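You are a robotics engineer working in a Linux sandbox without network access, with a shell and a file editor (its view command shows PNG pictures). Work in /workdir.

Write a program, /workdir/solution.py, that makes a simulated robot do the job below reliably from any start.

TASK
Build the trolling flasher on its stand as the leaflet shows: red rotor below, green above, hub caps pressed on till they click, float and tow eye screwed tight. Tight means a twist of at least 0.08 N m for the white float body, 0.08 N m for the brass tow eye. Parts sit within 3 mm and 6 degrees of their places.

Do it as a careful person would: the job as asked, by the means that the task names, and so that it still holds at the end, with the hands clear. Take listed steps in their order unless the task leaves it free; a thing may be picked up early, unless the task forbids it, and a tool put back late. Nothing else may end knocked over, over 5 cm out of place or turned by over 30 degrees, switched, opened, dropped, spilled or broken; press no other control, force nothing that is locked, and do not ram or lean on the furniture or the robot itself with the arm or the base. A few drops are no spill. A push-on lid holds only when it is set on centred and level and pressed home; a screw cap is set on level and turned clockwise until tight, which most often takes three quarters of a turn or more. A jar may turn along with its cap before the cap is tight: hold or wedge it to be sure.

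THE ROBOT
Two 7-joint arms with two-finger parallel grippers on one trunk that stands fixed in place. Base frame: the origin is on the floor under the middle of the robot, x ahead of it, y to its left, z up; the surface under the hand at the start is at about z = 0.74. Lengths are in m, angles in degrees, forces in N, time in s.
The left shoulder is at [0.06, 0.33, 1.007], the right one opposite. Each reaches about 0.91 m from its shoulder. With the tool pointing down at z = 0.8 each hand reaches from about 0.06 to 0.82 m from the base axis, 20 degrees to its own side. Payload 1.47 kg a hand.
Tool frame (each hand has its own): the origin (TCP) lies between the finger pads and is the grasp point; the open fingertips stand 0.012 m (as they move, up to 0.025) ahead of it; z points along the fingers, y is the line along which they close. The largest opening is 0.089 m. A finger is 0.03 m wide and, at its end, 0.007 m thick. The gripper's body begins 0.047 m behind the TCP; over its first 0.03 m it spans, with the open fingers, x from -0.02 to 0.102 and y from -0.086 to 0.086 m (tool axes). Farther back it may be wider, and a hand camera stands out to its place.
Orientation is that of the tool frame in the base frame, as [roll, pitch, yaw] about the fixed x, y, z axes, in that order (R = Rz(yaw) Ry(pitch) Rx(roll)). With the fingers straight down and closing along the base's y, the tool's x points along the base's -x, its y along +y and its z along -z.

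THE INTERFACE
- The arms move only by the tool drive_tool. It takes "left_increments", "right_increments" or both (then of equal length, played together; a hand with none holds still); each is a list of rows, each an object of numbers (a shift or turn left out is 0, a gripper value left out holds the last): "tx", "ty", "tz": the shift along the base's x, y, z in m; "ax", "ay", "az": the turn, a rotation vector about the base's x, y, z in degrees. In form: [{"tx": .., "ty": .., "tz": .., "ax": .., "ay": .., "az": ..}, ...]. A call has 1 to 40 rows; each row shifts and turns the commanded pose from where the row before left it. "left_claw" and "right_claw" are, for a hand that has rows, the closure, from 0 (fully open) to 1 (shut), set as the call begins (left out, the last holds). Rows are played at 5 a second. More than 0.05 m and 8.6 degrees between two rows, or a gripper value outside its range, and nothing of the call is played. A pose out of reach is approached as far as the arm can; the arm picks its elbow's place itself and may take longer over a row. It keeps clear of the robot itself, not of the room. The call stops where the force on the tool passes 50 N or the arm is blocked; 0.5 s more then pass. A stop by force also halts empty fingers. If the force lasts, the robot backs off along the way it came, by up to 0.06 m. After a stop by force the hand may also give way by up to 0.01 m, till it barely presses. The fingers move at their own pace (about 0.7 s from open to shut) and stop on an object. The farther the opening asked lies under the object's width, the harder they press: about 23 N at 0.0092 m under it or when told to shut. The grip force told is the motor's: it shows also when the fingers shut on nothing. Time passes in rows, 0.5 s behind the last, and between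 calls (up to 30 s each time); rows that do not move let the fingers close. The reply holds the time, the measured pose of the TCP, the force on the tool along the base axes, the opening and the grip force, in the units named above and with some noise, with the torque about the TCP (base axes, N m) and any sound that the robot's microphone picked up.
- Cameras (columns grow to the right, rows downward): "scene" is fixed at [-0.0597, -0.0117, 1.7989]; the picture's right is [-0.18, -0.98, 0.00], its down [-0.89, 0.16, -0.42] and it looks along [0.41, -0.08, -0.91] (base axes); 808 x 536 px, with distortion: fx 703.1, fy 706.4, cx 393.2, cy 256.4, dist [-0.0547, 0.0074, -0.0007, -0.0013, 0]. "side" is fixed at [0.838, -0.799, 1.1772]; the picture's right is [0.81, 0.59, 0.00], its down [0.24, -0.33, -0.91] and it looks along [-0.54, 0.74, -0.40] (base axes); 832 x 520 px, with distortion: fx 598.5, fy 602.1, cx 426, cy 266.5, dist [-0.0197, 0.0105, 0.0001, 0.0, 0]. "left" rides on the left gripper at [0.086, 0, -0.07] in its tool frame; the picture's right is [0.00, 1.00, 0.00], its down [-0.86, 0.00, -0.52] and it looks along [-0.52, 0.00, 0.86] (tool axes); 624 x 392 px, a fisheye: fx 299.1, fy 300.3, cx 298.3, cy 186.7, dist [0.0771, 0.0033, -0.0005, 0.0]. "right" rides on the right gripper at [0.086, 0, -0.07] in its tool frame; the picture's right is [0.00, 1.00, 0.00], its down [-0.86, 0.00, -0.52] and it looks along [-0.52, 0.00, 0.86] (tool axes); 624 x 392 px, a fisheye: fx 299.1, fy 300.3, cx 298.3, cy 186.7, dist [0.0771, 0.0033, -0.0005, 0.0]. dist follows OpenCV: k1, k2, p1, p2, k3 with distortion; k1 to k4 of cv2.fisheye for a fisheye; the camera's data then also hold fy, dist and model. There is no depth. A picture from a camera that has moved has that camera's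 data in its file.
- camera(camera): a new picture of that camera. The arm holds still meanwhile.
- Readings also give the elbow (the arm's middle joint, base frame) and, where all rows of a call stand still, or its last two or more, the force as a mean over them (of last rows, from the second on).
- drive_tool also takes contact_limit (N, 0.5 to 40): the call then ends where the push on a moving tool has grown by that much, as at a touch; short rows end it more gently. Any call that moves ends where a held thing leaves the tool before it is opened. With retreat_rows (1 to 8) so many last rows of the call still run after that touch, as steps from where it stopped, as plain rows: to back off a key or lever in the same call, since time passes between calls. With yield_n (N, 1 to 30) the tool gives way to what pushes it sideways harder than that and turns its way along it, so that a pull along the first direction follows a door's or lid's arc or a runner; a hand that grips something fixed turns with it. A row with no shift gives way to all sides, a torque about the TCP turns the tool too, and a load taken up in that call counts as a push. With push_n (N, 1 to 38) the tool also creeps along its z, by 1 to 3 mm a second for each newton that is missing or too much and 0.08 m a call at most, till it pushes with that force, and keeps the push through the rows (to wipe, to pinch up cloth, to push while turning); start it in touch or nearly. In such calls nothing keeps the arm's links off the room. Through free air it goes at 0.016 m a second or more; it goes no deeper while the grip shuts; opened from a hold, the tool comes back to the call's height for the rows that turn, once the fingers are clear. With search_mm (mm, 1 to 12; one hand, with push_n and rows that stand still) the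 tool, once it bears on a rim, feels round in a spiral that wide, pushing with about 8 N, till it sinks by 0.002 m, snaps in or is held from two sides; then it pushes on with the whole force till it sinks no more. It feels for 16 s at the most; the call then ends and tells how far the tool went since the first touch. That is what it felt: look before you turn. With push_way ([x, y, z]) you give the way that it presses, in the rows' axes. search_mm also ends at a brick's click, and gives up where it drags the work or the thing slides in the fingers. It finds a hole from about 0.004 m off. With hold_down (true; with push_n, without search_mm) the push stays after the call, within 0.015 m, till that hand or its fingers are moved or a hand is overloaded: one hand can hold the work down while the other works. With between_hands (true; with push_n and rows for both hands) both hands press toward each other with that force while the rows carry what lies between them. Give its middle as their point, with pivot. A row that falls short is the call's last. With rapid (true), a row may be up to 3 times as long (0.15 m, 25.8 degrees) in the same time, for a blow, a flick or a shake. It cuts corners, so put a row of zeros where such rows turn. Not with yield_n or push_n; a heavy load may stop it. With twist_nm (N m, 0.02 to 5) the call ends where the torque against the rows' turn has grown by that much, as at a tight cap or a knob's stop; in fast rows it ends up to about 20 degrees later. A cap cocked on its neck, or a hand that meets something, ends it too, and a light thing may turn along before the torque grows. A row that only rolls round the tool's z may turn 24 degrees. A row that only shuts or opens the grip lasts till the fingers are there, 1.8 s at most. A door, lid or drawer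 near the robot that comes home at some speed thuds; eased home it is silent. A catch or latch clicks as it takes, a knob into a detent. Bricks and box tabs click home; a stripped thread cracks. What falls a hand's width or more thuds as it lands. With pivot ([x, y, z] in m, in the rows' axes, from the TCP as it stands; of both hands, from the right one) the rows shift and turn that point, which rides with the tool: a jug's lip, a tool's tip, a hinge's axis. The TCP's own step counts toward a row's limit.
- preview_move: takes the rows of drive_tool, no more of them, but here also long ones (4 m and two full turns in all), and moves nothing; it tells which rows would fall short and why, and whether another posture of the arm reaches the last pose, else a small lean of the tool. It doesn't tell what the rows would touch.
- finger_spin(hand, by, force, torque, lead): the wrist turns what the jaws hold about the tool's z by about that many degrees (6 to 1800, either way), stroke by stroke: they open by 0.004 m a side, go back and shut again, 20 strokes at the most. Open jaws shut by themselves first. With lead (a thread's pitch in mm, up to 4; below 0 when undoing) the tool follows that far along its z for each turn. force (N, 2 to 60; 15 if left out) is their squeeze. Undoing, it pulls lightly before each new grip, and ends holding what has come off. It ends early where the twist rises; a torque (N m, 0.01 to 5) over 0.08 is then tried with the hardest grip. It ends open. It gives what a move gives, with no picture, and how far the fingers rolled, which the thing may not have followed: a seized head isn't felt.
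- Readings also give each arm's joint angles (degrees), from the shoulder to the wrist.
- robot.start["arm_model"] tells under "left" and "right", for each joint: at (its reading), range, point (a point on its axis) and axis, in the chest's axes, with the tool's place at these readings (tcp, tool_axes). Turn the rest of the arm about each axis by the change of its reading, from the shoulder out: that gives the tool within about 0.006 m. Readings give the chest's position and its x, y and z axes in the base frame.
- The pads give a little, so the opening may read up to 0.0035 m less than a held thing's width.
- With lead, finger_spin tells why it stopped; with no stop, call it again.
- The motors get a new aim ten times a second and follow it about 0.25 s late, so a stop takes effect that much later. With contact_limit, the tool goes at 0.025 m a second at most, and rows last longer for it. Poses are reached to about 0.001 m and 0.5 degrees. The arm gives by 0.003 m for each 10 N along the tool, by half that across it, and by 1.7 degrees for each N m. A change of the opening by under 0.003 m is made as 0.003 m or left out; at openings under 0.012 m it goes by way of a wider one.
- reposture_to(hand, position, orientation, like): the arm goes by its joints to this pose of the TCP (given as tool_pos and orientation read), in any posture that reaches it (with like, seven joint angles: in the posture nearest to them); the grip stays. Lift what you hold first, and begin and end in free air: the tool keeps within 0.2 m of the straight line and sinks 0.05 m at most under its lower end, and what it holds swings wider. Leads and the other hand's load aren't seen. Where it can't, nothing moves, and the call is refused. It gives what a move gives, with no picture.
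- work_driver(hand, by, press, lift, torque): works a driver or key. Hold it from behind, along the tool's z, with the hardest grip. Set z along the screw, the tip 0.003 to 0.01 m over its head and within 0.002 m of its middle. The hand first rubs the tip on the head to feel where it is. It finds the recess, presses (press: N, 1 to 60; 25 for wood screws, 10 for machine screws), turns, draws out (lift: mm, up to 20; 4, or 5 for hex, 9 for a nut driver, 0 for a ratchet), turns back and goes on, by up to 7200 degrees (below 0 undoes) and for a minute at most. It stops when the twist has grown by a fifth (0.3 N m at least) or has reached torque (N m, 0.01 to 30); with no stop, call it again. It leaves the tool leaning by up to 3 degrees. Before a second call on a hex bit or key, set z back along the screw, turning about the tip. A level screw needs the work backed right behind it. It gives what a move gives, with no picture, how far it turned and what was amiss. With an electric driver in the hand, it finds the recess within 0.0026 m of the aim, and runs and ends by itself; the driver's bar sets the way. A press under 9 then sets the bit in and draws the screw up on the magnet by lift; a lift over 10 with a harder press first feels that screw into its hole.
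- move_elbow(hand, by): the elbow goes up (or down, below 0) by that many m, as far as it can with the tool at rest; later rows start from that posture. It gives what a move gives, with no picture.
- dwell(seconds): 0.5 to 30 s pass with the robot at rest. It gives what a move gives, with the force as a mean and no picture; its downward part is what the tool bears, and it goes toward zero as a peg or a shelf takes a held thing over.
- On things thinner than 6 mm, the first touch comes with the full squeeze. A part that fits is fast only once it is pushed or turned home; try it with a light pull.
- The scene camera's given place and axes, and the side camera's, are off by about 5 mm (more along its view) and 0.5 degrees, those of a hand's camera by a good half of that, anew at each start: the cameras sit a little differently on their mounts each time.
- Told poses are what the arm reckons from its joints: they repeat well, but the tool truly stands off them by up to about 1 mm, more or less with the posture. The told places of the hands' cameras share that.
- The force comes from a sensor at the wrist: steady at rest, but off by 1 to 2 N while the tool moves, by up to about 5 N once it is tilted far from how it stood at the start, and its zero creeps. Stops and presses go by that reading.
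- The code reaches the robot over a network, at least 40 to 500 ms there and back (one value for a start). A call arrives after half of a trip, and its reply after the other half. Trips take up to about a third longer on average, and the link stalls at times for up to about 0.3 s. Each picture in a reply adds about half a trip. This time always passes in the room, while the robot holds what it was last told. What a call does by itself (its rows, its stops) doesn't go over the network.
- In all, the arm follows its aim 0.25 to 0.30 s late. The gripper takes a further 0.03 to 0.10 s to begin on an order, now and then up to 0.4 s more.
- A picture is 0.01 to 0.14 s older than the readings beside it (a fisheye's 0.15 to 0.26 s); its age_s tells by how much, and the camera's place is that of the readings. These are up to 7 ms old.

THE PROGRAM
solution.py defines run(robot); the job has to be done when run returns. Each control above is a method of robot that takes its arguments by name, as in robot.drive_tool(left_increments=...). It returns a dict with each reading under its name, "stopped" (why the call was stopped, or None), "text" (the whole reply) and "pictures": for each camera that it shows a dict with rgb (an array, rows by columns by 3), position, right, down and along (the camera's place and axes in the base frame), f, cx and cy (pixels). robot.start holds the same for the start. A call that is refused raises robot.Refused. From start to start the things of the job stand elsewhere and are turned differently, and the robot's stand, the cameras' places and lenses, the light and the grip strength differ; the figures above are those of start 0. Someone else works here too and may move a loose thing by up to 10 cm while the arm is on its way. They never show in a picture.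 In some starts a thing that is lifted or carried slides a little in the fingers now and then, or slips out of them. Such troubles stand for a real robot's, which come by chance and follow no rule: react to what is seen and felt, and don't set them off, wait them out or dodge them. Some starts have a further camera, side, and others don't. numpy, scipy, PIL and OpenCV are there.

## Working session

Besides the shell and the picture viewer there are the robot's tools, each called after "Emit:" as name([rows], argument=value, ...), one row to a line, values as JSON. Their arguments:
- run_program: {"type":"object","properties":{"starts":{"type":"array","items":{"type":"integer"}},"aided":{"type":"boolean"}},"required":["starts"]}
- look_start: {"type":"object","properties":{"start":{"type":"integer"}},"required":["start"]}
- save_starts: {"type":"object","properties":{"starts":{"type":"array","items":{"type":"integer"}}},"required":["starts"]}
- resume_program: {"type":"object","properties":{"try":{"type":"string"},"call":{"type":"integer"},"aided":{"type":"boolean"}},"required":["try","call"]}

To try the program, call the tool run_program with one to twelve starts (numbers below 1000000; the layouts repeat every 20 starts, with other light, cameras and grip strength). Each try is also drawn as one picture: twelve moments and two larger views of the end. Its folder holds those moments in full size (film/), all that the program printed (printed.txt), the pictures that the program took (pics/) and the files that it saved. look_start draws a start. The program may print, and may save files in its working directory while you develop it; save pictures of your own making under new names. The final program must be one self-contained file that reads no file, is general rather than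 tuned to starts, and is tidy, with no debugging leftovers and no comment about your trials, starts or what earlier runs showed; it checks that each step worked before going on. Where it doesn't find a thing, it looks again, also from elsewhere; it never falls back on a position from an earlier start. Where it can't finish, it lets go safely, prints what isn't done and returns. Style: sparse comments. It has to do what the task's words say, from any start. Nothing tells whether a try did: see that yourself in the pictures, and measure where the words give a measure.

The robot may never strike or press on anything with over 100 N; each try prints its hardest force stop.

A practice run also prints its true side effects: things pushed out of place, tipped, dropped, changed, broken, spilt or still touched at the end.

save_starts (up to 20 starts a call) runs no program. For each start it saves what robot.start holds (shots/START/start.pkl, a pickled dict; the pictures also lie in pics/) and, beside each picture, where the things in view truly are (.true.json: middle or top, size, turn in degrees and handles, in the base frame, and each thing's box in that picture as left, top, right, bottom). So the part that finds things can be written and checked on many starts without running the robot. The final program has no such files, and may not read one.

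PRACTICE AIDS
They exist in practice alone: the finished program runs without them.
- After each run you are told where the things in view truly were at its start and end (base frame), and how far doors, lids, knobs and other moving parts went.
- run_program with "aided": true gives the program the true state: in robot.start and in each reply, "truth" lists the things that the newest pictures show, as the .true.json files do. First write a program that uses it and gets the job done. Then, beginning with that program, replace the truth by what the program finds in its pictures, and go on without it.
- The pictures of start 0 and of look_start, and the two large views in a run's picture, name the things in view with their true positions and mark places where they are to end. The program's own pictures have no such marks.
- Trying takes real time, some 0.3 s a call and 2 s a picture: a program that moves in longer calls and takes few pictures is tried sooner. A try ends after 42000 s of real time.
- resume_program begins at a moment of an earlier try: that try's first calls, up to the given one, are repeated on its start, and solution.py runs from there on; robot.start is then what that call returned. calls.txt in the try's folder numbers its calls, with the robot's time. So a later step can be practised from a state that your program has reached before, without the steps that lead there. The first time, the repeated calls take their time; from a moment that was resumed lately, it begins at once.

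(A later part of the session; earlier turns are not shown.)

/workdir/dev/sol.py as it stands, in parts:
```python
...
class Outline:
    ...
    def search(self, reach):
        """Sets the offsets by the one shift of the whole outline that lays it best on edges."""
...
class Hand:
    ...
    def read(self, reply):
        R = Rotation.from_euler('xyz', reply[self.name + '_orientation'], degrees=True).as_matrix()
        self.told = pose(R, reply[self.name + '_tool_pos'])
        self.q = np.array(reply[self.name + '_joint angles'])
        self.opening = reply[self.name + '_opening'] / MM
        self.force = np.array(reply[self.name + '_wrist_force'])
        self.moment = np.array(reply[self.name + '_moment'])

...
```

```bash
cd /workdir; export OMP_NUM_THREADS=1; python - <<'EOF'
import glob,re,collections
R=[]
for f in sorted(glob.glob('runs/01[4-9]*/notes.txt')+glob.glob('runs/02[19]*/notes.txt')):
    step=''
    L=open(f).read().split('\n')
    for i,l in enumerate(L):
        if '========' in l: step=' '.join(l.split()[6:8]).split('[')[0]
        m=re.search(r'\] grip .* judge (\S+) (\S+) opening',l)
        if m: R.append((float(m[1]),float(m[2]),step,f[5:17],l.split()[0], next((x[:90] for x in L[i+1:i+9] if 'SETBACK' in x),'')))
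print(len(R)); 
for r in sorted(R)[:22]: print(r)
EOF
cat dev/aims.py
```

```text
965
(0.55, 0.51, 'eye ', '018_start131', '[713', '')
(0.6, 0.6, 'eye ', '014_start108', '[611', '')
(0.6, 0.6, 'eye ', '016_start105', '[739', '')
(0.6, 0.64, 'eye ', '029_start139', '[732', '')
(0.61, 0.51, 'float ', '015_start107', '[296', '')
(0.64, 0.6, 'eye ', '014_start101', '[613', '')
(0.65, 0.56, 'eye ', '015_start104', '[680', '')
(0.65, 0.59, 'float ', '017_start118', '[261', '')
(0.65, 0.61, 'eye ', '018_start123', '[675', '')
(0.66, 0.57, 'eye ', '019_start126', '[625', '')
(0.66, 0.57, 'green cap', '021_start140', '[548', '')
(0.66, 0.65, 'float ', '014_start101', '[273', '')
(0.68, 0.62, 'eye ', '021_start130', '[557', '')
(0.69, 0.59, 'eye ', '015_start107', '[630', '')
(0.7, 0.64, 'eye ', '016_start110', '[560', '')
(0.7, 0.64, 'eye ', '029_start136', '[587', '')
(0.7, 0.68, 'eye ', '015_start107', '[643', '')
(0.7, 0.7, 'float ', '019_start121', '[258', '')
(0.71, 0.59, 'eye ', '017_start116', '[674', '')
(0.71, 0.64, 'eye ', '015_start113', '[723', '')
(0.71, 0.64, 'eye ', '018_start138', '[805', '')
(0.71, 0.66, 'eye ', '019_start121', '[624', '')
import sys,re; sys.path[:0]=['/workdir/dev','/workdir']
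from util import *
import sol
OLD=[16,48,60,72,72,72,72,84,94,138,150,162,162,162,162,174,184,196]
NAMES={'keel':'keel','bead':'bead','red hub':'red rotor','green hub':'green rotor','red vane':'red leaf','green vane':'green leaf','red cap':'red hub cap','green cap':'green hub cap'}
MID={'keel':(0,0,43.5),'bead':(0,0,6),'hub':(0,0,12),'cap':(0,0,5.2),'vane':(37.25,0,1.8)}
class Fake:
    Refused=Exception
def job_at(R,n):
    """A Job in the state of the last checkpoint before call n, with that call's readings."""
    rb=Fake(); rb.start=R.L[0][2]; job=Job(rb); st=R.state(n)
    job.room=job.tower.room=st['room']; job.loose,job.tower.parts=st['loose'],st['parts']; job.__dict__.update(st.get('extra',{}))
    if isinstance(job.offered,bool): job.offered=None
    if R.dir.split('/')[-1]<'013':
        for k,p in enumerate(job.tower.parts): p.T=shifted(p.T,Z*(STEPS[k][1]-OLD[k])*MM)
    for h in job.hands: h.__dict__.update(st['hands'][h.name]); h.read(R.reading(n))
    for h in job.hands: h.sent=h.told
    return job
def mockjob(w,n):
    rb=Fake(); rb.start=pickle.load(open(f'/workdir/shots/{w}/start.pkl','rb')); job=Job(rb); st=load_state(f'/workdir/tmp/mock{w}/state_{n:04d}.pkl')
    job.room=job.tower.room=st['room']; job.loose,job.tower.parts=st['loose'],st['parts']; job.__dict__.update(st['extra'])
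    for h in job.hands: h.__dict__.update(st['hands'][h.name])
    return job
def feed(R,job,ns):
    """Makes the hands' next looks return the pictures of these calls."""
    q={}
    for n in ns: q[R.L[n][1]['camera']]=n
    def camera(camera): return {'pictures':{camera:withrgb(R.L[q[camera]][2]['pictures'][camera])}}
    job.rig.robot.camera=camera
    for h in job.hands: h.read(R.reading(ns[0])); h.sent=h.told
def episodes(name):
    """Lists of the calls at which the aims of one set_on ended."""
    out=[]; prev=''
    for l in open(f'/workdir/runs/{name}/notes.txt'):
        m=re.match(r'\[(\d+) .*?\] (\S+)',l)
        if not m: continue
        if m[2].startswith('====='): out.append([])
        if m[2]=='grip' and prev=='sight': out[-1].append(int(m[1]))
        if m[2] not in('slid?','spun?'): prev=m[2]
    return [e for e in out if e]
def truth_at(R,n): return next(x[2]['truth'] for x in R.L[n::-1] if isinstance(x[2],dict) and 'truth' in x[2])
def error(R,n,job,hand,D):
    tr=truth_at(R,n); k=hand.held
    def near(name,P):
        c=[np.array(t['centre']) for t in tr if NAMES.get(name,'?') in t['name']]
        c=min(c,key=lambda c:norm(c-P)) if c else None
        return c if c is not None and norm(c-P)<0.012 else None
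    if k.sort not in MID: return None
    P=apply(hand.T@hand.grip,np.array(MID[k.sort])*MM); t=near(k.name,P)
    if t is None: return None
    refs=[job.tower.last('hub')] if k.sort=='vane' else [p for p in job.tower.head() if p.kind.sort in('keel','bead','hub','cap')] or job.tower.parts[-1:]
    es=[]
    for p in refs:
        if p.kind.sort in MID:
            Q=apply(D@p.T,np.array(MID[p.kind.sort])*MM); u=near(p.kind.name,Q)
            if u is not None: es.append(Q-u)
    if not es:
        u=[np.array(x['centre']) for x in tr if 'stand' in x['name']][0]; z=job.tower.top(); Q=apply(D,np.r_[job.room.stand[:2,3],z]); es=[Q-np.r_[u[:2],z]]
    return (P-t)/MM,np.mean(es,0)/MM
if __name__=='__main__':
    res=[]
    for name in sys.argv[2:]:
        R=Run(name)
        for ep in episodes(name):
            job=job_at(R,ep[0]); hand=next(h for h in job.hands if h.held); D=None
            for i,n in enumerate(ep[:1]):
                feed(R,job,[n-1,n]); g=hand.grip
                try: D,views=job.aim(hand)
                except Setback as e: print(name,n,hand.held.name,e); break
                res.append(dict(run=name,n=n,i=i,kind=hand.held.name,step=len(job.tower.parts),err=error(R,n,job,hand,D),D=D,grip=hand.grip,before=g,tool=hand.T,trim=views[1].trim,
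                    dz=(apply(D,np.r_[job.room.stand[:2,3],job.tower.top()])[2]-job.tower.top())/MM))
    pickle.dump(res,open(f'/workdir/tmp/aims_{sys.argv[1]}.pkl','wb'))
```

```bash
cd /workdir; ls; ls src; cmp solution.py tmp/final_f1.py && echo same; wc -l solution.py; diff -r src tmp/src_f1 && echo srcsame
```

```text
dev
old
pics
runs
shots
solution.py
src
start0
tmp
a_geom.py
b_shape.py
c_parts.py
d_view.py
e_fit.py
f_find.py
g_room.py
h_arm.py
i_hand.py
j_plan.py
k_tower.py
l_job.py
same
2697 solution.py
srcsame
```

```bash
cd /workdir; cat src/l_job.py
```

```text
# ----------------------------------------------------------------- the job

PARKS = [(0.42, 0.38, 0.97), (0.36, 0.45, 1.0), (0.3, 0.42, 1.08), (0.3, 0.6, 1.0), (0.15, 0.62, 1.08)]
IN_HAND = (3, 0.6, 3, 1.5, 8, 1.5)
# Where a part is tried, one after the other, until it goes in.
PECKS = [0.9 * MM * math.sqrt(k) * turn(Z * 137.5 * k) @ X for k in range(19)]


def perch(x, y, z):
    return pointing_down(180, [x, y, z]) @ pose(turn(Y * 15))


def landmarks(shape, T):
    return apply(T, shape.cloud[::len(shape.cloud) // 30 + 1])


def borne_out(verdict, colours=0.7, edges=0.35):
    return verdict[1] > colours and verdict[2] > edges


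def fit_held(hand, views, play):
    """The held part's pose, with the views' offsets. Where it does not fit at once, it has slid along the pads."""
    kind, T, axes = hand.held, hand.T @ hand.grip, hand.T[:3, :3]
    pads = apply(hand.T, Z * 0.018)

    def fit(start):
        S, offsets = refine(kind.shape, start, views, (8, 4, 3, 2, 2), IN_HAND, axes, play, apply(inv(start), pads))
        return judge(kind.shape, S, views, offsets), unspun(kind, S, T), offsets

    best = fit(T)
    if not borne_out(best[0], 0.88, 0.6):
        slid = np.array([shifted(turned(T, turn(axes[:, 1] * a), pads), axes @ [x, 0, z] * MM)
                         for x, z, a in box(range(-8, 9, 4), range(-4, 13, 4), (-12, 0, 12))])
        merits = rough_merit(kind, slid[:, :3, :3], slid[:, :3, :3] @ kind.core + slid[:, :3, 3], views)
        other = max((fit(S) for S in slid[np.argsort(-merits)[:4]]), key=lambda found: found[0][0])
        note('slid?', best[0][:3], other[0][:3], gap(other[1], T))
        if other[0][0] > best[0][0] + 0.15 * abs(best[0][0]) and other[0][2] > best[0][2] + 0.03:
            best = other
    note('grip', hand.name, (apply(best[1] @ inv(T), pads) - pads) @ axes / MM, turn_of(best[1] @ inv(T)) @ axes, 'judge', *best[0][1:3], 'opening', hand.opening)
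    if not borne_out(best[0], 0.45, 0.3):
        raise Setback(f'the {kind.name} is not to be made out in the fingers')
    _, T, offsets = best
    if kind.sort == 'vane':
        flipped = judge(kind.shape, T @ kind.flip, views)[0] > judge(kind.shape, T, views)[0] + 15
    else:
        flipped = upside_down(kind, T, views)
    if flipped: note('flipped in the fingers')
    return T @ kind.flip if flipped else T, offsets


def ranged(kind, T, views):
    """A round part's pose, slid along the first view's line of sight to where the other view shows it."""
    sight = unit(views[0].eye - apply(T, kind.core)) * MM
    far = max(np.arange(-5, 8, 0.5), key=lambda far: judge(kind.shape, shifted(T, far * sight), views[1:])[0] - 0.3 * far ** 2)
    note('ranged', far)
    return shifted(T, far * sight)


def present_grasp(hand):
    return Grasps([(inv(hand.grip), hand.width, 0, True, 0)])


def over(hand, seat, height):
    """The tool's pose that holds the part at this height over the seat."""
    return shifted(seat, seat[:3, 2] * height) @ inv(hand.grip)


def height_over(hand, seat):
    return apply(inv(seat) @ hand.T, hand.grip[:3, 3])[2]


def swivel_opening(hand):
    """How far the fingers open to be clear of their part, also while they turn round it."""
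    return hand.width + {'eye': 34, 'float': 10}.get(hand.held.sort, 2 * LEEWAY)


def moved_much(kind, A, B):
    return norm(apply(A, kind.core) - apply(B, kind.core)) > 3 * MM or gap(A, B)[1] > 6


class Job:
    def __init__(self, robot):
        self.rig = Rig(robot)
        self.troubles = Setback, robot.Refused, ArithmeticError, LookupError, ValueError
        self.hands = list(self.rig.hands.values())
        self.room, self.tower, self.loose = None, Tower(None), []
        self.surveys, self.surveyed, self.undone = 0, False, []
        self.offered, self.unseen, self.slack = None, False, False
        self.start_afresh()

    def start_afresh(self):
        self.setbacks, self.since, self.misses, self.fastened = 0, 0, [], False
        for hand in self.hands:
            hand.tried, hand.balks = [], []

    @property
    def holder(self):
        return next((hand for hand in self.hands if hand.held), None)

    def bodies(self, but=None):
        """The parts, with the next one on its seat as long as it may be there unseen."""
        unseen = [(self.tower.wanted.shape, self.room.stand @ self.offered)] if self.unseen and not self.holder else []
        return bodies_of(thing for thing in self.loose + self.tower.parts if thing is not but) + unseen

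    def space(self, hand=None, but=None):
        return Space(self.room, self.bodies(but), [hand.other.stance()] if hand else [])

    # Moving about

    def follow(self, hand, goal, roundabout=False):
        """Takes the hand along a route, which is planned anew where the arm has left it. Tells whether it got there."""
        for share in SHARES:
            legs = self.space(hand).route(hand, goal, roundabout)
            if roundabout: note('roundabout', hand.name, legs and len(legs))
            if legs is None:
                break
            for T, before, after in legs:
                if after is None:
                    there = hand.reaches(T)
                else:
                    there = np.abs(hand.q - before).max() <= 25 and hand.reposture(T, after, share)
                if not there:
                    note('replan', hand.name)
                    break
            else:
                return True
        return False

    def park(self, hand, stances=()):
        """Takes the hand out of the way of these stances of the other arm."""
        for attempt in range(3):
            for T in self.space(hand).way_out(hand) if attempt == 2 else ():
                note('way out', hand.name, (T - hand.T)[:3, 3])
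                hand.feel(T, 0.005, 5)
            for x, y, z in PARKS:
                goal = perch(x, y * hand.side, z)
                q = hand.chain.posture(goal)
                if q is not None and Space(self.room, self.bodies(), stances).clearance(hand.stance(goal, q), 0.03) > 0.025:
                    if gap(hand.T, goal)[0] < 0.01 or self.follow(hand, goal, attempt > 0):
                        return

    def get_to(self, hand, goal):
        """Takes the hand to the goal if there is a way. The other makes way if it has to and holds nothing."""
        q = hand.chain.posture(goal)
        if q is None:
            return False
        there = hand.stance(goal, q)
        roomy = hand.other.held or Space(self.room, [], [hand.other.stance()]).from_others(there, 0.02) > 0.015
        if roomy and self.follow(hand, goal):
            return True
        if not hand.other.held:
            note('making way for', hand.name)
            self.park(hand.other, [there])
            if self.follow(hand, goal):
                return True
        note('by way of the park', hand.name)
        self.park(hand, [hand.other.stance()])
        return self.follow(hand, goal) or self.follow(hand, goal, True)

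    def travel(self, hand, goal):
        if not self.get_to(hand, goal):
            raise Blocked(f'the {hand.name} hand has no free way')

    def open_up(self, hand):
        if hand.opening < OPEN - 2:
            for rise in (0, 0.02, 0.04, 0.07):
                T = shifted(hand.T, Z * rise)
                if self.space(hand).clearance(hand.stance(T, opening=OPEN), 0.005) > 0.004:
                    break
            if rise:
                self.travel(hand, T)
            hand.jaws(OPEN)

    # Looking

    def look_at(self, hand, points, bodies, others=None, **wishes):
        """Takes the hand to where its camera shows the points."""
        self.open_up(hand)
        space = Space(self.room, self.bodies(), [] if others is None else others)
        banned = []
        while len(banned) < 6:
            goal = plan_look(hand, points, space, bodies + self.room.fixtures, banned, **wishes)
            if goal is None:
                break
            if self.follow(hand, goal) if hand.other.held else self.get_to(hand, goal):
                return
            note('viewpoint out of reach')
            banned.append(goal)
        raise Blocked('there is no place to look from')

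    def view(self, hand, but=None):
        view = hand.look()
        view.blockers = self.room.fixtures + self.bodies(but)
        for shape, T in self.bodies(but) + [(STAND, self.room.stand)]:
            view.claim(shape, T)
        return view

    def scene(self):
        picture = self.rig.robot.camera(camera='scene')['pictures']['scene']
        return View(picture, colour_cast([picture['rgb']]))

    def find_trays(self):
        views = []
        for x, y in ((0.42, 0.38), (0.48, 0.27), (0.35, 0.22)):
            for hand in self.hands:
                goal = perch(x, y * hand.side, 0.97)
                for share in SHARES:
                    if hand.reposture(goal, hand.chain.posture(goal), share):
                        break
                views += hand.tune([hand.look()])
            ground = Ground(views + [self.scene()])
            if len(ground.trays()) == 2:
                self.room = self.tower.room = Room(ground)
                self.room.trays = [(TRAY, T) for T in ground.trays()]
                return
        raise Setback('the trays are not to be seen')

    def survey(self):
        """Looks over the whole table for the trays, the stand and the parts that are still loose."""
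        if self.room is None:
            self.find_trays()
        views, spread = [], 1 + 0.25 * (self.surveys % 3)
        for hand, (_, tray) in zip(self.hands, self.room.trays):
            self.open_up(hand)
            own = []
            for x, y in ((-0.06, -0.15), (0.03, -0.15), (0.03, 0), (-0.06, 0), (-0.06, 0.15), (0.03, 0.15)):
                for z in (0.94, 0.98, 1.02):
                    goal = perch(*(tray[:2, 3] + spread * np.array([x, y * hand.side])), z)
                    q = hand.chain.posture(goal)
                    if q is not None and self.space().clearance(hand.stance(goal, q), 0.02) > 0.015 and self.get_to(hand, goal):
                        own.append(hand.look())
                        break
            views += hand.tune(own) if self.room.stand is None else own
        self.surveys += 1
        self.map_table(views)
        for view in views:
            view.blockers = self.room.fixtures + bodies_of(self.tower.parts)
            for shape, T in [(STAND, self.room.stand)] + bodies_of(self.tower.parts):
                view.claim(shape, T)
        things = find_things([kind for kind in KINDS.values() if self.tower.needs(kind)], views, self.room)
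        self.loose = [thing for thing in things if not self.tower.touches(thing.core)]
        self.surveyed = True
        note('survey', self.room.stand[:2, 3], heading(self.room.stand[:3, 0]), [(t.kind.name, (t.core * 1000).round().astype(int).tolist(), round(angle(t.T[:3, 2], Z)), round(t.merit)) for t in self.loose])

    def map_table(self, views):
        ground = Ground(views + [self.scene()])
        trays, stand = ground.trays(), ground.stand()
        if self.room.stand is None:
            if len(trays) < 2 or stand is None:
                raise Lost('the trays or the stand are not to be seen')
            self.room = self.tower.room = Room(ground)
            self.room.stand = fit_flat(STAND, stand, views, (0, 90))[1]
        elif stand is not None and gap(stand, self.room.stand)[0] > 0.01:
            yaw = wrap(heading(stand[:3, 0]) - heading(self.room.stand[:3, 0]), 180)
            stand = pose(turn(Z * yaw) @ self.room.stand[:3, :3], stand[:3, 3])
            fits = fit_flat(STAND, stand, views, (0, -90 * np.sign(yaw))), fit_flat(STAND, self.room.stand, views, (0,))
            self.tower.move(max(fits, key=lambda fit: fit[0])[1] @ inv(self.room.stand))
            note('stand refitted', fits[0][0], fits[1][0], self.room.stand[:2, 3])
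        if len(trays) == 2:
            self.room.fit_trays(trays, views)

    def two_views(self, points, but, rise):
        hand, views = self.hands[int(points[:, 1].mean() < self.room.stand[1, 3])], []
        for _ in range(2):
            side = views[0].eye - points.mean(0) if views else None
            hiders = bodies_of(thing for thing in self.loose + self.tower.parts if thing is not but)
            self.look_at(hand, points, hiders, side=side, apart_by=45, rise=rise)
            views.append(self.view(hand, but))
        return views

    def missed(self, thing):
        return sum(norm(thing.core - place) < 0.015 for place in self.misses)

    def examine(self, thing, kind):
        """Measures a loose part from close by, and returns the views."""
        views = self.two_views(landmarks(thing.shape, thing.T), thing, 55)
        doubtful = kind.sort == 'eye' or self.missed(thing) or thing.merit == np.inf
        found = identify({kind, thing.kind}, thing.core, views, self.room, thing, doubtful)
        if upside_down(found.kind, found.T, views):
            found = settle(found.kind, found.T @ found.kind.flip, 'free', views, self.room)
        note('examined', found.kind.name, found.lie, found.merit, 'moved', (found.core - thing.core) / MM, 'tilt', angle(thing.T[:3, 2], Z), angle(found.T[:3, 2], Z), *judge(found.shape, found.T, views)[1:3])
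        show('examine ' + thing.kind.name, views, [(found.shape, found.T)], apply(found.T, found.shape.middle), max(0.025, found.shape.radius * 1.2))
        if found.merit < 60:
            self.misses.append(thing.core)
            raise Lost(f'the {thing.kind.name} is not where it was')
        vars(thing).update(vars(found))
        return views

    def likely(self, kind):
        """The loose parts of a kind, or else those that it may have been mistaken for."""
        ranked = sorted(self.loose, key=lambda thing: -thing.merit / (1 + self.missed(thing)))
        own = [thing for thing in ranked if thing.kind is kind][:self.tower.needs(kind)]
        alike = [thing for thing in ranked if thing.kind.colour == kind.colour and thing not in own
                 and sum(other.kind is thing.kind for other in ranked) > self.tower.needs(thing.kind)]
        return own or alike

    # Taking a part

    def grasp(self, hand, kind, grasps, g, goal, bodies, anyhow=False):
        """Goes in from the standoff and shuts the fingers on the part."""
        width, start = grasps.width[g], backed(goal, (goal[:3, 3] - hand.T[:3, 3]) @ goal[:3, 2])
        space = Space(self.room, bodies)
        gape = max((GAPE, GAPE + 1, GAPE + 2), key=lambda gape: 0.2 * gape + min(
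            space.of_bodies(gripper(backed(goal, back), width + 2 * gape)[:1], 0.005) / MM for back in (0, 0.01)))
        hand.drive(line(hand.order, start, 0.02, 8), width + 2 * gape, rest=1)
        hand.feel(goal, 0.005, 5)
        note('at grasp', (hand.T[:3, 3] - goal[:3, 3]) @ goal[:3, :3] / MM, hand.force, 'gape', gape)
        if gap(hand.T, goal)[0] < 2.5 * MM:
            hand.jaws(0)
            note('shut', hand.opening, 'of', width, hand.force, self.rig.reply[hand.name + '_grasp_force'])
< truncated lines 312-471 >
...   view.blockers = rest + loose

        def fit(spin):
            T, offsets = refine(shape, F @ pose(turn(Z * spin)), views, (10, 5, 3, 2, 2), (4, 4, 0.7, 1, 1, 8), play=1.0,
                                pivot=np.zeros(3))
            return judge(shape, T, views, offsets), T, offsets

        best = fit(0)
        for spins in self.tower.spins():
            if not borne_out(best[0], 0.85, 0.62):
                other = max(map(fit, spins), key=lambda found: found[0][0])
                note('spun?', best[0][:3], other[0][:3], turn_of(other[1]))
                best = other if other[0][0] > best[0][0] and sum(other[0][1:3]) > sum(best[0][1:3]) else best
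        verdict, T, offsets = best
        note('sight', (T[:3, 3] + offsets[0] - F[:3, 3]) / MM, turn_of(T), 'apart', (offsets[1] - offsets[0]) / MM, *verdict[1:3])
        if not borne_out(verdict, 0.62, 0.3):
            show('no tower', views, [(shape, T)], F[:3, 3], 0.06)
            raise Lost('the stand is not as it was')
        T = shifted(T, offsets[0])
        for view, offset in zip(views, offsets):
            view.trim = offsets[0] - offset
            view.T, view.blockers = shifted(view.T, view.trim), rest + [(shape, T)]
        return T @ inv(F)

    def aim(self, hand):
        """Measures the held part and the tower against each other. Returns the sighting and its views."""
        views = [hand.look(), hand.other.look()]
        D = self.sight(views, [(hand.held.shape, hand.T @ hand.grip)])
        T = fit_held(hand, views, 0.25)[0]
        hand.grip = inv(hand.T) @ (ranged(hand.held, T, views) if hand.held.sort == 'bead' else T)
        show('aim ' + hand.held.name, views, [(hand.held.shape, hand.T @ hand.grip), views[0].blockers[-1]], apply(hand.T, hand.grip[:3, 3]), 0.035, 360)
        return D, views

    def watch(self, hand, seat):
        """Takes the other hand to where it sees the part go in, out of the way of all that follows."""
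        entry, T = self.tower.entry(), seat @ inv(hand.grip)
        mouth = apply(seat, Z * entry)
        poses = [shifted(T, Z * h) for h in np.linspace(0, entry + 0.035, 3 + int(entry / 0.02))]
        if hand.held.sort in SCREWED:
            poses += [turned(shifted(T, Z * h), turn(Z * a), mouth) for h in (0, 0.035) for a in range(-90, 91, 30) if a]
        self.look_at(hand.other, mouth + box((-0.005, 0.005), (-0.005, 0.005), (0, 0.004, 0.009)),
                     bodies_of(self.tower.parts) + gripper(shifted(T, Z * (entry + 0.004)), hand.width),
                     [hand.stance(S, q, swivel_opening(hand)) for S, q in zip(poses, hand.chain.solve(np.array(poses))[0])],
                     side=apply(hand.T, MOUNT[:3, 3]) - mouth, rise=30)

    def set_on(self, hand, nominal):
        kind, grip, above = hand.held, hand.grip, over(hand, nominal, self.tower.entry() + 0.022)
        if (backed(hand.other.T, 0.1) - self.room.stand)[1, 3] * hand.other.side < 0.03:
            self.park(hand.other, [hand.stance()])
        self.travel(hand, above)
        self.watch(hand, nominal)
        D, views = self.aim(hand)
        if gap(D @ nominal, nominal)[0] > 0.007 or kind.sort == 'vane' and abs(heading(D[:3, 0])) > 6:
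            self.tower.follow(D)
            raise Setback('the tower has shifted')
        if gap(grip, hand.grip)[1] > 90 or moved_much(kind, grip, hand.grip) and self.seat_for(hand, np.array([nominal])) is None:
            raise Setback(f'the {kind.name} has slid in the fingers')
        self.offered = inv(self.room.stand) @ nominal
        if not self.insert(hand, D @ nominal):
            hand.glide(shifted(hand.order, Z * 0.015))
            raise Setback(f'the {kind.name} does not go in')
        later = [hand.look(), hand.other.look()]
        for view, before in zip(later, views):
            view.T, view.blockers = shifted(view.T, before.trim), before.blockers
        T = self.find_on_tower(later, [D @ nominal], [0])
        if T is None and kind.sort == 'eye' and self.fastened:
            T = D @ nominal
        if T is None or not self.accept(T, D):
            self.tower.follow(D)
            if not self.mend():
                raise Lost(f'the {kind.name} is not in its place')

    def insert(self, hand, seat):
        """Brings the part home and lets go. Where it lands on the rim, it is tried round about. Tells whether it went in."""
        entry, screwed = self.tower.entry(), hand.held.sort in SCREWED
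        hand.drive(line(hand.order, over(hand, seat, entry + 0.004), 0.01), rest=5 * screwed)
        free = hand.force[2]
        note('before descent', apply(inv(seat) @ hand.T, hand.grip[:3, 3]) / MM, 'entry', entry / MM, 'lean', angle(hand.T[:3, 2], -Z), free)
        for offset in PECKS:
            place = shifted(seat, offset)
            if offset.any():
                raised, height = shifted(hand.order, Z * 0.003), max(height_over(hand, seat) + 0.003, entry + 0.002)
                hand.drive([raised] + line(raised, over(hand, place, height), 0.01, 8))
            mouth = over(hand, place, max(entry - 0.008, 0))
            hand.drive(line(hand.order, mouth, 0.0015) + line(mouth, over(hand, place, -0.002), 0.003), contact_limit=6)
            note('down', apply(inv(seat) @ hand.T, hand.grip[:3, 3]) / MM, hand.force)
            if screwed and self.screw_on(hand, seat, free):
                return True
            if not screwed and height_over(hand, seat) < entry - 0.003:
                self.push_home(hand, seat)
                return True
        return False

    def screw_on(self, hand, seat, free):
        """Screws the part down if it has taken the thread, so that a light pull feels the tower's weight."""
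        turning, opening = Turning(hand, seat), swivel_opening(hand)
        turns, deeper = (4.2, 0) if hand.held.sort == 'float' else (6, 0.006)
        turning.to(90, 8, 0.0015, twist_nm=0.1)
        down = hand.order
        hand.drive([shifted(down, Z * 0.0055)], rest=6)
        note('pulled', turning.reached, hand.force[2] - free)
        if hand.force[2] > free - 0.8:
            return False
        with hand.leaving(opening, seat[:3, 2] * 0.035):
            hand.drive([down])
            self.fastened = turning.screw(180, opening, turns, deeper)
        return True

    def push_home(self, hand, seat):
        """Pushes a part that has gone in onto its seat. One that jams on a rod slides down when it is let go."""
        sort, height, axis = hand.held.sort, height_over(hand, seat), seat[:3, 2]
        with hand.leaving(hand.width + 2 * LEEWAY, axis * 0.035):
            if sort == 'cap':
                self.fastened = self.press(hand, seat)
            elif sort in ('keel', 'vane') and height > 0.002:
                hand.feel(shifted(hand.order, axis * -(height + 0.004)), 0.0015, 13)
                note('pushed on', height_over(hand, seat) / MM, hand.force)

    def press(self, hand, seat):
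        """Presses a cap on. Tells whether it clicked."""
        for offset in PECKS[:5]:
            if height_over(hand, seat) > 0.004:
                hand.let_go(hand.width + 2 * LEEWAY + 2)
                hand.drive([shifted(hand.order, Z * 0.005)], rest=3)
                hand.feel(over(hand, shifted(seat, offset), 0.001), 0.003, 6)
                hand.jaws(0)
                note('freed', height_over(hand, seat) / MM, hand.opening)
        if height_over(hand, seat) > 0.004:
            return False
        self.rig.sounds = ''
        for limit in (22, 31, 40):
            hand.feel(shifted(hand.order, seat[:3, 2] * -0.036), 0.001, limit)
            note('pressed', limit, hand.T[:3, 3] / MM, self.rig.sounds)
            if 'snap' in self.rig.sounds or 'click' in self.rig.sounds:
                print('The cap has clicked on.')
                return True
        return False

    def tighten(self):
        """Turns the topmost part tight with a new grip: the float by its body, as its thin rod slips in the fingers."""
        part = self.tower.parts[-1]
        plans = {hand: plan_stroke(hand, part, self.space(but=part)) for hand in self.hands}
        hand = min(plans, key=lambda hand: plans[hand][0])
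        (cost, stroke), (grasp, span) = plans[hand], WRENCHES[part.kind.sort]
        note('wrench', hand.name, cost, stroke[0][1], stroke[-1][1])
        if cost == np.inf:
            raise Setback(f'the {part.kind.name} cannot be reached')
        self.park(hand.other, [hand.stance(T, q, OPEN) for T, q in stroke])
        self.stand_off(hand, stroke[0][0], grasp.width[0])
        shift = apply(self.last_look(hand, part, []), part.kind.core) - part.core
        T = shifted(part.T, shift)
        self.grasp(hand, part.kind, grasp, 0, shifted(stroke[0][0], shift), self.bodies(part))
        opening = swivel_opening(hand)
        with hand.leaving(opening, Z * 0.02):
            self.slack = not Turning(hand, T, span / 2).screw(span, opening, 5)
        hand.glide(backed(hand.order, STANDOFF))
        if self.slack:
            raise Setback(f'the {part.kind.name} does not get tight')
        self.start_afresh()

    # Checking

    def find_on_tower(self, views, seats, heights):
        """The pose of the next part, if the views show it on or over one of the seats."""
        kind, fits = self.tower.wanted, []
        lean = 4 if kind.sort == 'vane' else 2
        for seat, height in itertools.product(seats, heights):
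            for spin in range(0, 180, 30) if kind.sort == 'eye' else [0]:
                T = seat @ pose(turn(Z * spin), Z * height)
                for reaches in (8, 4, 3), (2, 2):
                    T, offsets = refine(kind.shape, T, views, reaches, (2, 2, 4, lean, lean, 15), play=0.4, pivot=np.zeros(3))
                    T = best_spin(kind, T, views) if kind.sort == 'hub' and reaches[0] > 2 else T
                fits.append((judge(kind.shape, T, views, offsets), T, seat))
        verdict, T, seat = max(fits, key=lambda fit: fit[0][0])
        note('on tower', kind.name, (inv(seat) @ T)[:3, 3] / MM, turn_of(inv(seat) @ T), *verdict[1:3])
        show('placed ' + kind.name, views, [(kind.shape, T), views[0].blockers[-1]], apply(seat, Z * 0.01), 0.04, 360)
        return T if borne_out(verdict, 0.5, 0.4) else None

    def accept(self, T, D):
        """Counts the next part as built if it sits, and is fast where it has to be."""
        kind = self.tower.wanted
        seat = min(self.tower.seats(), key=lambda seat: sum(gap(D @ seat, T)))
        unheard = kind.sort == 'cap' and not self.fastened
        if not sits(kind, T, D @ seat) or unheard and self.setbacks < 4:
            return False
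        self.undone += [f'no click from the {kind.name}'] * unheard
        spin = heading((inv(D) @ T @ inv(seat))[:3, 0]) if kind.sort in ('hub', 'eye') else 0
        self.tower.parts.append(Thing(kind, seat @ pose(turn(Z * spin)), 'built'))
        self.tower.follow(D)
        self.loose = [thing for thing in self.loose if not self.tower.touches(thing.core)]
        self.offered, self.unseen = None, False
        self.slack = kind.sort in SCREWED and not self.fastened
        self.start_afresh()
        return True

    def mend(self):
        """Looks whether the next part is on the tower, and goes on from there if it is."""
        kind, seats, entry = self.tower.wanted, self.tower.seats(), self.tower.entry()
        seats = seats if kind.sort == 'vane' else seats[:1]
        self.loose, self.unseen = [thing for thing in self.loose if thing.lie != 'built'], True
        views = self.two_views(np.vstack([apply(T, box((-0.01, 0.01), (-0.01, 0.01), (0.005, 0.012))) for T in seats]), None, 35)
        self.unseen = False
        for view in views:
            view.claimed[:] = 0
        D = self.sight(views, [(kind.shape, seats[0])] * (kind.sort != 'vane'))
        T = self.find_on_tower(views, D @ seats, np.arange(0, entry + 0.002, 0.007))
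        if T is None:
            self.tower.follow(D)
            return False
        if self.accept(T, D):
            return True
        thing, seat = Thing(kind, T, 'built'), D @ seats[0]
        self.loose = [thing] + [other for other in self.loose if norm(other.core - thing.core) > 0.012]
        plan = plan_fetch(self.holds(thing, grasps_of(kind)), self.ends(thing))
        if not plan:
            raise Lost(f'the {kind.name} is stuck on the tower')
        self.pick(thing, views, plan)
        if kind.sort == 'cap' and plan.purpose == 'set' and height_over(plan.hand, seat) < entry - 0.003:
            self.push_home(plan.hand, seat)
        else:
            self.lift(plan)
        raise Setback(f'the {kind.name} did not sit right')

    # The whole of it

    def advance(self):
        """Takes the next part one stage further."""
        hand = self.holder
        if hand and (not self.surveyed or self.setbacks - self.since > 2):
            return self.put_down(hand)
        if not self.surveyed:
            return self.survey()
        checkpoint(self)
        if hand:
            seat = self.seat_for(hand, self.tower.seats())
            return self.hand_over(hand) if seat is None else self.set_on(hand, seat)
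        if self.slack and (self.setbacks < 3 or self.tower.complete):
            return self.tighten()
        if self.offered is None or not self.mend():
            self.fetch()

    def regroup(self):
        for hand in 2 * self.hands:
            self.park(hand, [hand.other.stance()])
        for hand in self.hands:
            hand.balks = []

    def withdraw(self, hand):
        for move in (self.put_down, self.park) if hand.held else (self.park,):
            try:
                move(hand)
            except self.troubles:
                if hand.held:
                    hand.held = None
                    hand.feel(shifted(hand.order, Z * -0.3), 0.01, 4)
                    hand.let_go()

    def build(self):
        trouble, blocked = None, False
        while (self.slack or not self.tower.complete) and self.setbacks < 9:
            try:
                if blocked:
                    blocked = False
                    self.regroup()
                self.advance()
            except self.troubles as setback:
                note('SETBACK', type(setback).__name__, setback)
                if not isinstance(setback, Setback): note(_tb.format_exc())
                trouble, self.setbacks = setback, self.setbacks + 1
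                self.surveyed &= not isinstance(setback, Lost)
                blocked, self.unseen = isinstance(setback, Blocked), self.offered is not None
        for hand in self.hands if self.room else ():
            self.withdraw(hand)
        left = [f'tightening the {part.kind.name}' for part in self.tower.parts[-1:] if self.slack]
        left += [name for name, _ in STEPS[len(self.tower.parts):]]
        if left:
            self.undone.append(', '.join(left) + f' ({trouble})')
        print('Not done: ' + '; '.join(self.undone) if self.undone else 'The flasher is built.')


def run(robot):
    resumed(Job, robot).build()
```

```bash
cd /workdir; cmp solution.py tmp/final_f1.py && echo same; diff -r src tmp/src_f1 && echo srcsame; cat tmp/p2.py; echo ------; cat tmp/p1.py; echo -----; cat dev/build.sh; cat dev/sub.py
```

```text
same
srcsame
exec(open('/workdir/tmp/p1.py').read().split('for run,a,b')[0])
import types, sol
sol.note=lambda *a: print('   note',*[np.round(x,2) if isinstance(x,(float,np.ndarray)) else x for x in a])
vs=[V('031_start150','339_right'),V('031_start150','340_left')]
for v,h in zip(vs,('right','left')): v.T=v.tool@mount[h]; v.cast=cast; v.hands=gripper(vs[0].tool,5.8)[:2]+gripper(vs[1].tool,89.7)[:2]
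tool=vs[0].tool
for z in (99,103,107,111,115):
    hand=types.SimpleNamespace(held=KINDS['float'],T=tool,grip=pose(turn(X*180),Z*z*MM),name='right',opening=5,width=5)
    try:
        T,o=sol.fit_held(hand,vs,0.25); G=inv(tool)@T; print(z,'->',(G[:3,3]/MM).round(1),G[:3,2].round(3),np.round(judge(FLOAT,T,vs,o)[:3],2))
    except Setback as e: print(z,e)
------
import sys; sys.path.insert(0,'/workdir/dev')
from util import *
import json
def V(run,n):
    j=json.load(open(f'/workdir/runs/{run}/pics/{n}.json')); j['rgb']=cv2.imread(f'/workdir/runs/{run}/pics/{n}.png')[...,::-1].copy(); v=View(j); v.tool=v.T@inv(MOUNT); return v
import glob
mount={}
for h in HANDS:
    F=sorted(glob.glob(f'/workdir/runs/031_start150/pics/*_{h}.png'))[2:8]
    vs=[V('031_start150',f.split('/')[-1][:-4]) for f in F]; mount[h]=calibrate(vs,88.9+0.8); 
cast=colour_cast([v.rgb for v in vs])
for run,a,b in(('031_start150','339_right','340_left'),('032_start150','347_right','346_left'),('032_start150','353_right','352_left')):
    vs=[V(run,a),V(run,b)]
    for v,h in zip(vs,('right','left')): v.T=v.tool@mount[h]; v.cast=cast; v.hands=gripper(vs[0].tool,5.8)[:2]+gripper(vs[1].tool,89.7)[:2]
    tool=vs[0].tool; best=[]
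    for x in(-8,-4,0,4,8):
      for z in(110,116,122,128):
        T=tool@pose(turn(Y*x*0.5))@pose(turn(X*180),Z*z*MM)
        T,o=refine(FLOAT,T,vs,(8,4,3,2,2),(5,5,5,8,8,8),play=0.5); best.append((judge(FLOAT,T,vs,o),T,o))
    best.sort(key=lambda b:-b[0][0])
    print(a,'tool',tool[:3,3].round(4),'lean',round(angle(tool[:3,2],-Z),2),'left eye in tool',(apply(inv(tool),vs[1].eye)/MM).round())
    for j,T,o in best[:1]+best[6:7]+best[-1:]:
        G=inv(tool)@T; print('   ',np.round(j[:3],2),'bottom',(T[:3,3]/MM).round(1),'in tool',(G[:3,3]/MM).round(1),'axis',G[:3,2].round(3),(o/MM).round(1).tolist())
-----
#!/bin/bash
cd /workdir; cat src/[a-z]_*.py dev/devtools.py > dev/sol.py
def sub(f,a,b,n=1):
    f='/workdir/src/'+[x for x in __import__('os').listdir('/workdir/src') if x.startswith(f+'_')][0] if len(f)==1 else f
    s=open(f).read(); assert s.count(a)>=1,(f,a); open(f,'w').write(s.replace(a,b) if n==0 else s.replace(a,b,n))
def between(f,a,b,new):
    import os
    f='/workdir/src/'+[x for x in os.listdir('/workdir/src') if x.startswith(f+'_')][0] if len(f)==1 else f
    s=open(f).read(); i=s.index(a); j=s.index(b,i) if b else len(s); open(f,'w').write(s[:i]+new+s[j:])
```

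```bash
cd /workdir; sed -n 305,475p src/l_job.py
```

```text
            space.of_bodies(gripper(backed(goal, back), width + 2 * gape)[:1], 0.005) / MM for back in (0, 0.01)))
        hand.drive(line(hand.order, start, 0.02, 8), width + 2 * gape, rest=1)
        hand.feel(goal, 0.005, 5)
        note('at grasp', (hand.T[:3, 3] - goal[:3, 3]) @ goal[:3, :3] / MM, hand.force, 'gape', gape)
        if gap(hand.T, goal)[0] < 2.5 * MM:
            hand.jaws(0)
            note('shut', hand.opening, 'of', width, hand.force, self.rig.reply[hand.name + '_grasp_force'])
            if hand.opening > 0.5 and (abs(hand.opening - width) < 2.5 or anyhow):
                hand.held, hand.grip, hand.width, hand.sets = kind, inv(grasps.T[g]), hand.opening, grasps.sets[g]
                return
            hand.jaws(max(width, hand.opening) + 2 * gape)
        hand.glide(start)
        raise Lost(f'the fingers missed the {kind.name}')

    def stand_off(self, hand, goal, width):
        """Takes the hand to the start of its way in, with the fingers as wide as there is room for."""
        goal = backed(goal, STANDOFF)
        q = hand.chain.posture(goal)
        if q is None:
            raise Setback(f'the {hand.name} arm does not reach')
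        space = Space(self.room, self.bodies(), [hand.other.stance()] if hand.other.held else [])
        opening = next((o for o in (OPEN, 65, 45) if o > width + 2 * GAPE
                        and space.clearance(hand.stance(goal, q, o), 0.008) > 0.007), width + 2 * GAPE)
        if opening < hand.opening - 2:
            hand.jaws(opening)
        self.travel(hand, goal)

    def holds(self, thing, grasps, more=()):
        places = twins(thing.kind, thing.T) if grasps is grasps_of(thing.kind) else np.array([thing.T])
        space = Space(self.room, self.bodies(thing) + list(more))
        return {hand: Holds(hand, grasps, places, space, False, thing.shape) for hand in self.hands}

    def last_look(self, hand, thing, views):
        """A part's pose as the hand that is about to take it sees it."""
        kind, view = thing.kind, self.view(hand, thing)
        if thing.lie == 'built':
            view.claimed[:] = 0
        reaches = (10,) * (thing.lie == 'built') + (5, 3, 2, 2)
        T, offsets = refine(kind.shape, thing.T, [view] + views, reaches, SLACKS[thing.lie], play=0.8)
        T = unspun(kind, shifted(T, offsets[0]), thing.T)
        verdict = judge(kind.shape, T, [view])
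        note('last look', (apply(T, kind.core) - thing.core) / MM, gap(T, thing.T)[1], *verdict[1:3])
        show('last look', [view], [(kind.shape, T)], thing.core)
        if not borne_out(verdict, 0.5 if kind.sort == 'eye' else 0.65, 0.3):
            raise Lost(f'the {kind.name} has been moved')
        return T

    def pick(self, thing, views, plan):
        """Takes hold of a part as planned."""
        kind, (_, hand, grasps, g, place, _, purpose) = thing.kind, plan
        goal = place @ grasps.T[g]
        note('plan', plan[0], hand.name, 'width', grasps.width[g], 'q', grasps.cost[g], 'lean', angle(goal[:3, 2], -Z), purpose, 'model' if grasps is grasps_of(kind) else 'rough', 'DRAWN' * int(plan.drawn))
        hand.tried.append(goal)
        self.misses.append(thing.core)
        self.stand_off(hand, goal, grasps.width[g])
        T = self.last_look(hand, thing, views)
        self.grasp(hand, kind, grasps, g, T @ inv(thing.T) @ goal, self.bodies(thing) + [(kind.shape, T)], purpose == 'move')
        self.loose.remove(thing)
        self.since = self.setbacks

    def lift(self, plan):
        """Raises the held part off what it lies on or off the rod, or draws it out from under something."""
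        hand = plan.hand
        low = apply(hand.T @ hand.grip, hand.held.shape.vertices)[:, 2].min()
        threaded = self.tower.parts and norm((hand.T @ hand.grip - self.room.stand)[:2, 3]) < 0.008
        rise = max(LIFT, self.tower.top() + 0.012 - low if threaded else 0)
        hand.glide(backed(hand.order, STANDOFF) if plan.drawn else shifted(hand.order, Z * rise))

    def ends(self, but=None):
        grasps, seats = grasps_of(self.tower.wanted), self.tower.seats()
        return {hand: Holds(hand, grasps, seats, self.space(but=but), True) for hand in self.hands}

    def overhung(self):
        """The loose parts that the fingers could not get at once the vanes of this rotor are on."""
        if self.tower.wanted.sort != 'vane' or self.setbacks > 3:
            return []
        vanes = [(self.tower.wanted.shape, T) for T in self.tower.seats()]
        return [thing for thing in self.loose if norm((thing.core - self.room.stand[:3, 3])[:2]) < 0.14 and self.missed(thing) < 2
                and thing in self.likely(thing.kind) and not plan_move(self.holds(thing, grasps_of(thing.kind), vanes), 4.5)]

    def fetch(self):
        """Picks up the next part. One that is hemmed in, or has been missed again and again, is first moved into the open."""
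        kind, ends, hemmed, urgent = self.tower.wanted, self.ends(), [], self.overhung()
        if urgent: note('urgent', [(thing.kind.name, thing.core) for thing in urgent])
        for thing in urgent + [thing for thing in self.likely(kind) if thing not in urgent]:
            views = self.examine(thing, thing.kind if thing in urgent else kind)
            plan = thing.kind is kind and self.missed(thing) % 4 < 3 and plan_fetch(self.holds(thing, grasps_of(kind)), ends)
            if plan:
                self.pick(thing, views, plan)
                return self.lift(plan)
            note('no plan')
            if thing in urgent:
                self.move_out(thing, views)
            elif thing.kind is kind:
                hemmed.append((thing, views))
        for thing, views in hemmed:
            self.move_out(thing, views)
        raise Lost(f'there is no {kind.name} to be had')

    def move_out(self, thing, views):
        """Moves a part into the open, which counts as a setback. Does nothing if there is no way to."""
        plan = (plan_move(self.holds(thing, grasps_of(thing.kind)))
                or plan_move(self.holds(thing, rough_grasps(thing.kind, thing.T))))
        if plan:
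            self.pick(thing, views, plan)
            self.lift(plan)
            self.put_down(plan.hand)
            raise Setback(f'the {thing.kind.name} had to be moved into the open')

    def put_down(self, hand):
        """Lays the held part where there is room, upright if the grip allows."""
        kind, space = hand.held, self.space()
        spots, ups = space.open_spots(), [*(kind.ups or [Z]), -hand.grip[2, :3]]
        for drop, up in itertools.product((0.001, 0.005, 0.012), ups):
            places = rests(kind, up, spots, drop, space)
            found = len(places) and Holds(hand, present_grasp(hand), places, space, False).exact(0)
            if found and self.get_to(hand, shifted(found[1], Z * 0.03) @ inv(hand.grip)):
                hand.feel(shifted(hand.order, Z * -0.031), 0.003, 3)
                self.loose.append(Thing(kind, hand.T @ hand.grip, merit=np.inf))
                self.offered, self.unseen = None, False
                note('put down', found[1][:3, 3], 'up', up, 'drop', drop / MM, (hand.T @ hand.grip - found[1])[:3, 3] / MM)
                hand.let_go()
                return hand.glide(backed(hand.order, STANDOFF))
        raise Setback(f'there is no place to lay the {kind.name} down')

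    def hand_over(self, giver):
        taker, kind, ends = giver.other, giver.held, self.ends()
        grasps = grasps_of(kind)
        found = taking_over(inv(giver.grip), giver.width, ends[taker])
        place = found and plan_meeting(giver, grasps.T[found[1]], grasps.width[found[1]], self.space())
        if place is None:
            self.put_down(giver)
            raise Setback(f'the {kind.name} cannot be handed over as it is held')
        g = found[1]
        note('hand over', found[0], 'width', grasps.width[g], 'q', grasps.cost[g], 'at', place[:3, 3])
        taker.tried.append(place @ grasps.T[g])
        self.open_up(taker)
        self.travel(giver, place @ inv(giver.grip))
        self.stand_off(taker, giver.T @ giver.grip @ grasps.T[g], grasps.width[g])
        views, before = [taker.look(), giver.look()], giver.T @ giver.grip
        T, offsets = fit_held(giver, views, 0.8)
        show('hand over', views, [(kind.shape, T)], apply(T, kind.core), 0.04)
        giver.grip = inv(giver.T) @ shifted(T, offsets[1])
        T = shifted(T, offsets[0])
        if moved_much(kind, giver.T @ giver.grip, before):
            if taking_over(inv(giver.grip), giver.width, ends[taker], g) is None:
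                raise Setback(f'the {kind.name} has slid in the fingers')
            self.stand_off(taker, T @ grasps.T[g], grasps.width[g])
        self.grasp(taker, kind, grasps, g, T @ grasps.T[g], [(kind.shape, T)] + gripper(T @ inv(giver.grip), giver.opening))
        giver.let_go()
        giver.glide(backed(giver.order, STANDOFF))

    # Setting it on

    def seat_for(self, hand, seats):
        """The seat on which the hand can set its part as it holds it, or None."""
        if hand.held.sort in SCREWED:
            seats = seats[np.abs(hand.chain.roll(seats @ inv(hand.grip))) < 45]
        found = hand.sets and len(seats) and Holds(hand, present_grasp(hand), seats, self.space(), True).exact(0)
        return found[1] if found else None

    def sight(self, views, loose):
        """Finds the tower in the views, and lines them up with the first. Returns how far off its model is."""
        F = pose(None, [*self.room.stand[:2, 3], self.tower.top()])
        shape, rest = self.tower.landmark(F)
        for view in views:
            view.blockers = rest + loose

        def fit(spin):
            T, offsets = refine(shape, F @ pose(turn(Z * spin)), views, (10, 5, 3, 2, 2), (4, 4, 0.7, 1, 1, 8), play=1.0,
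                                pivot=np.zeros(3))
```

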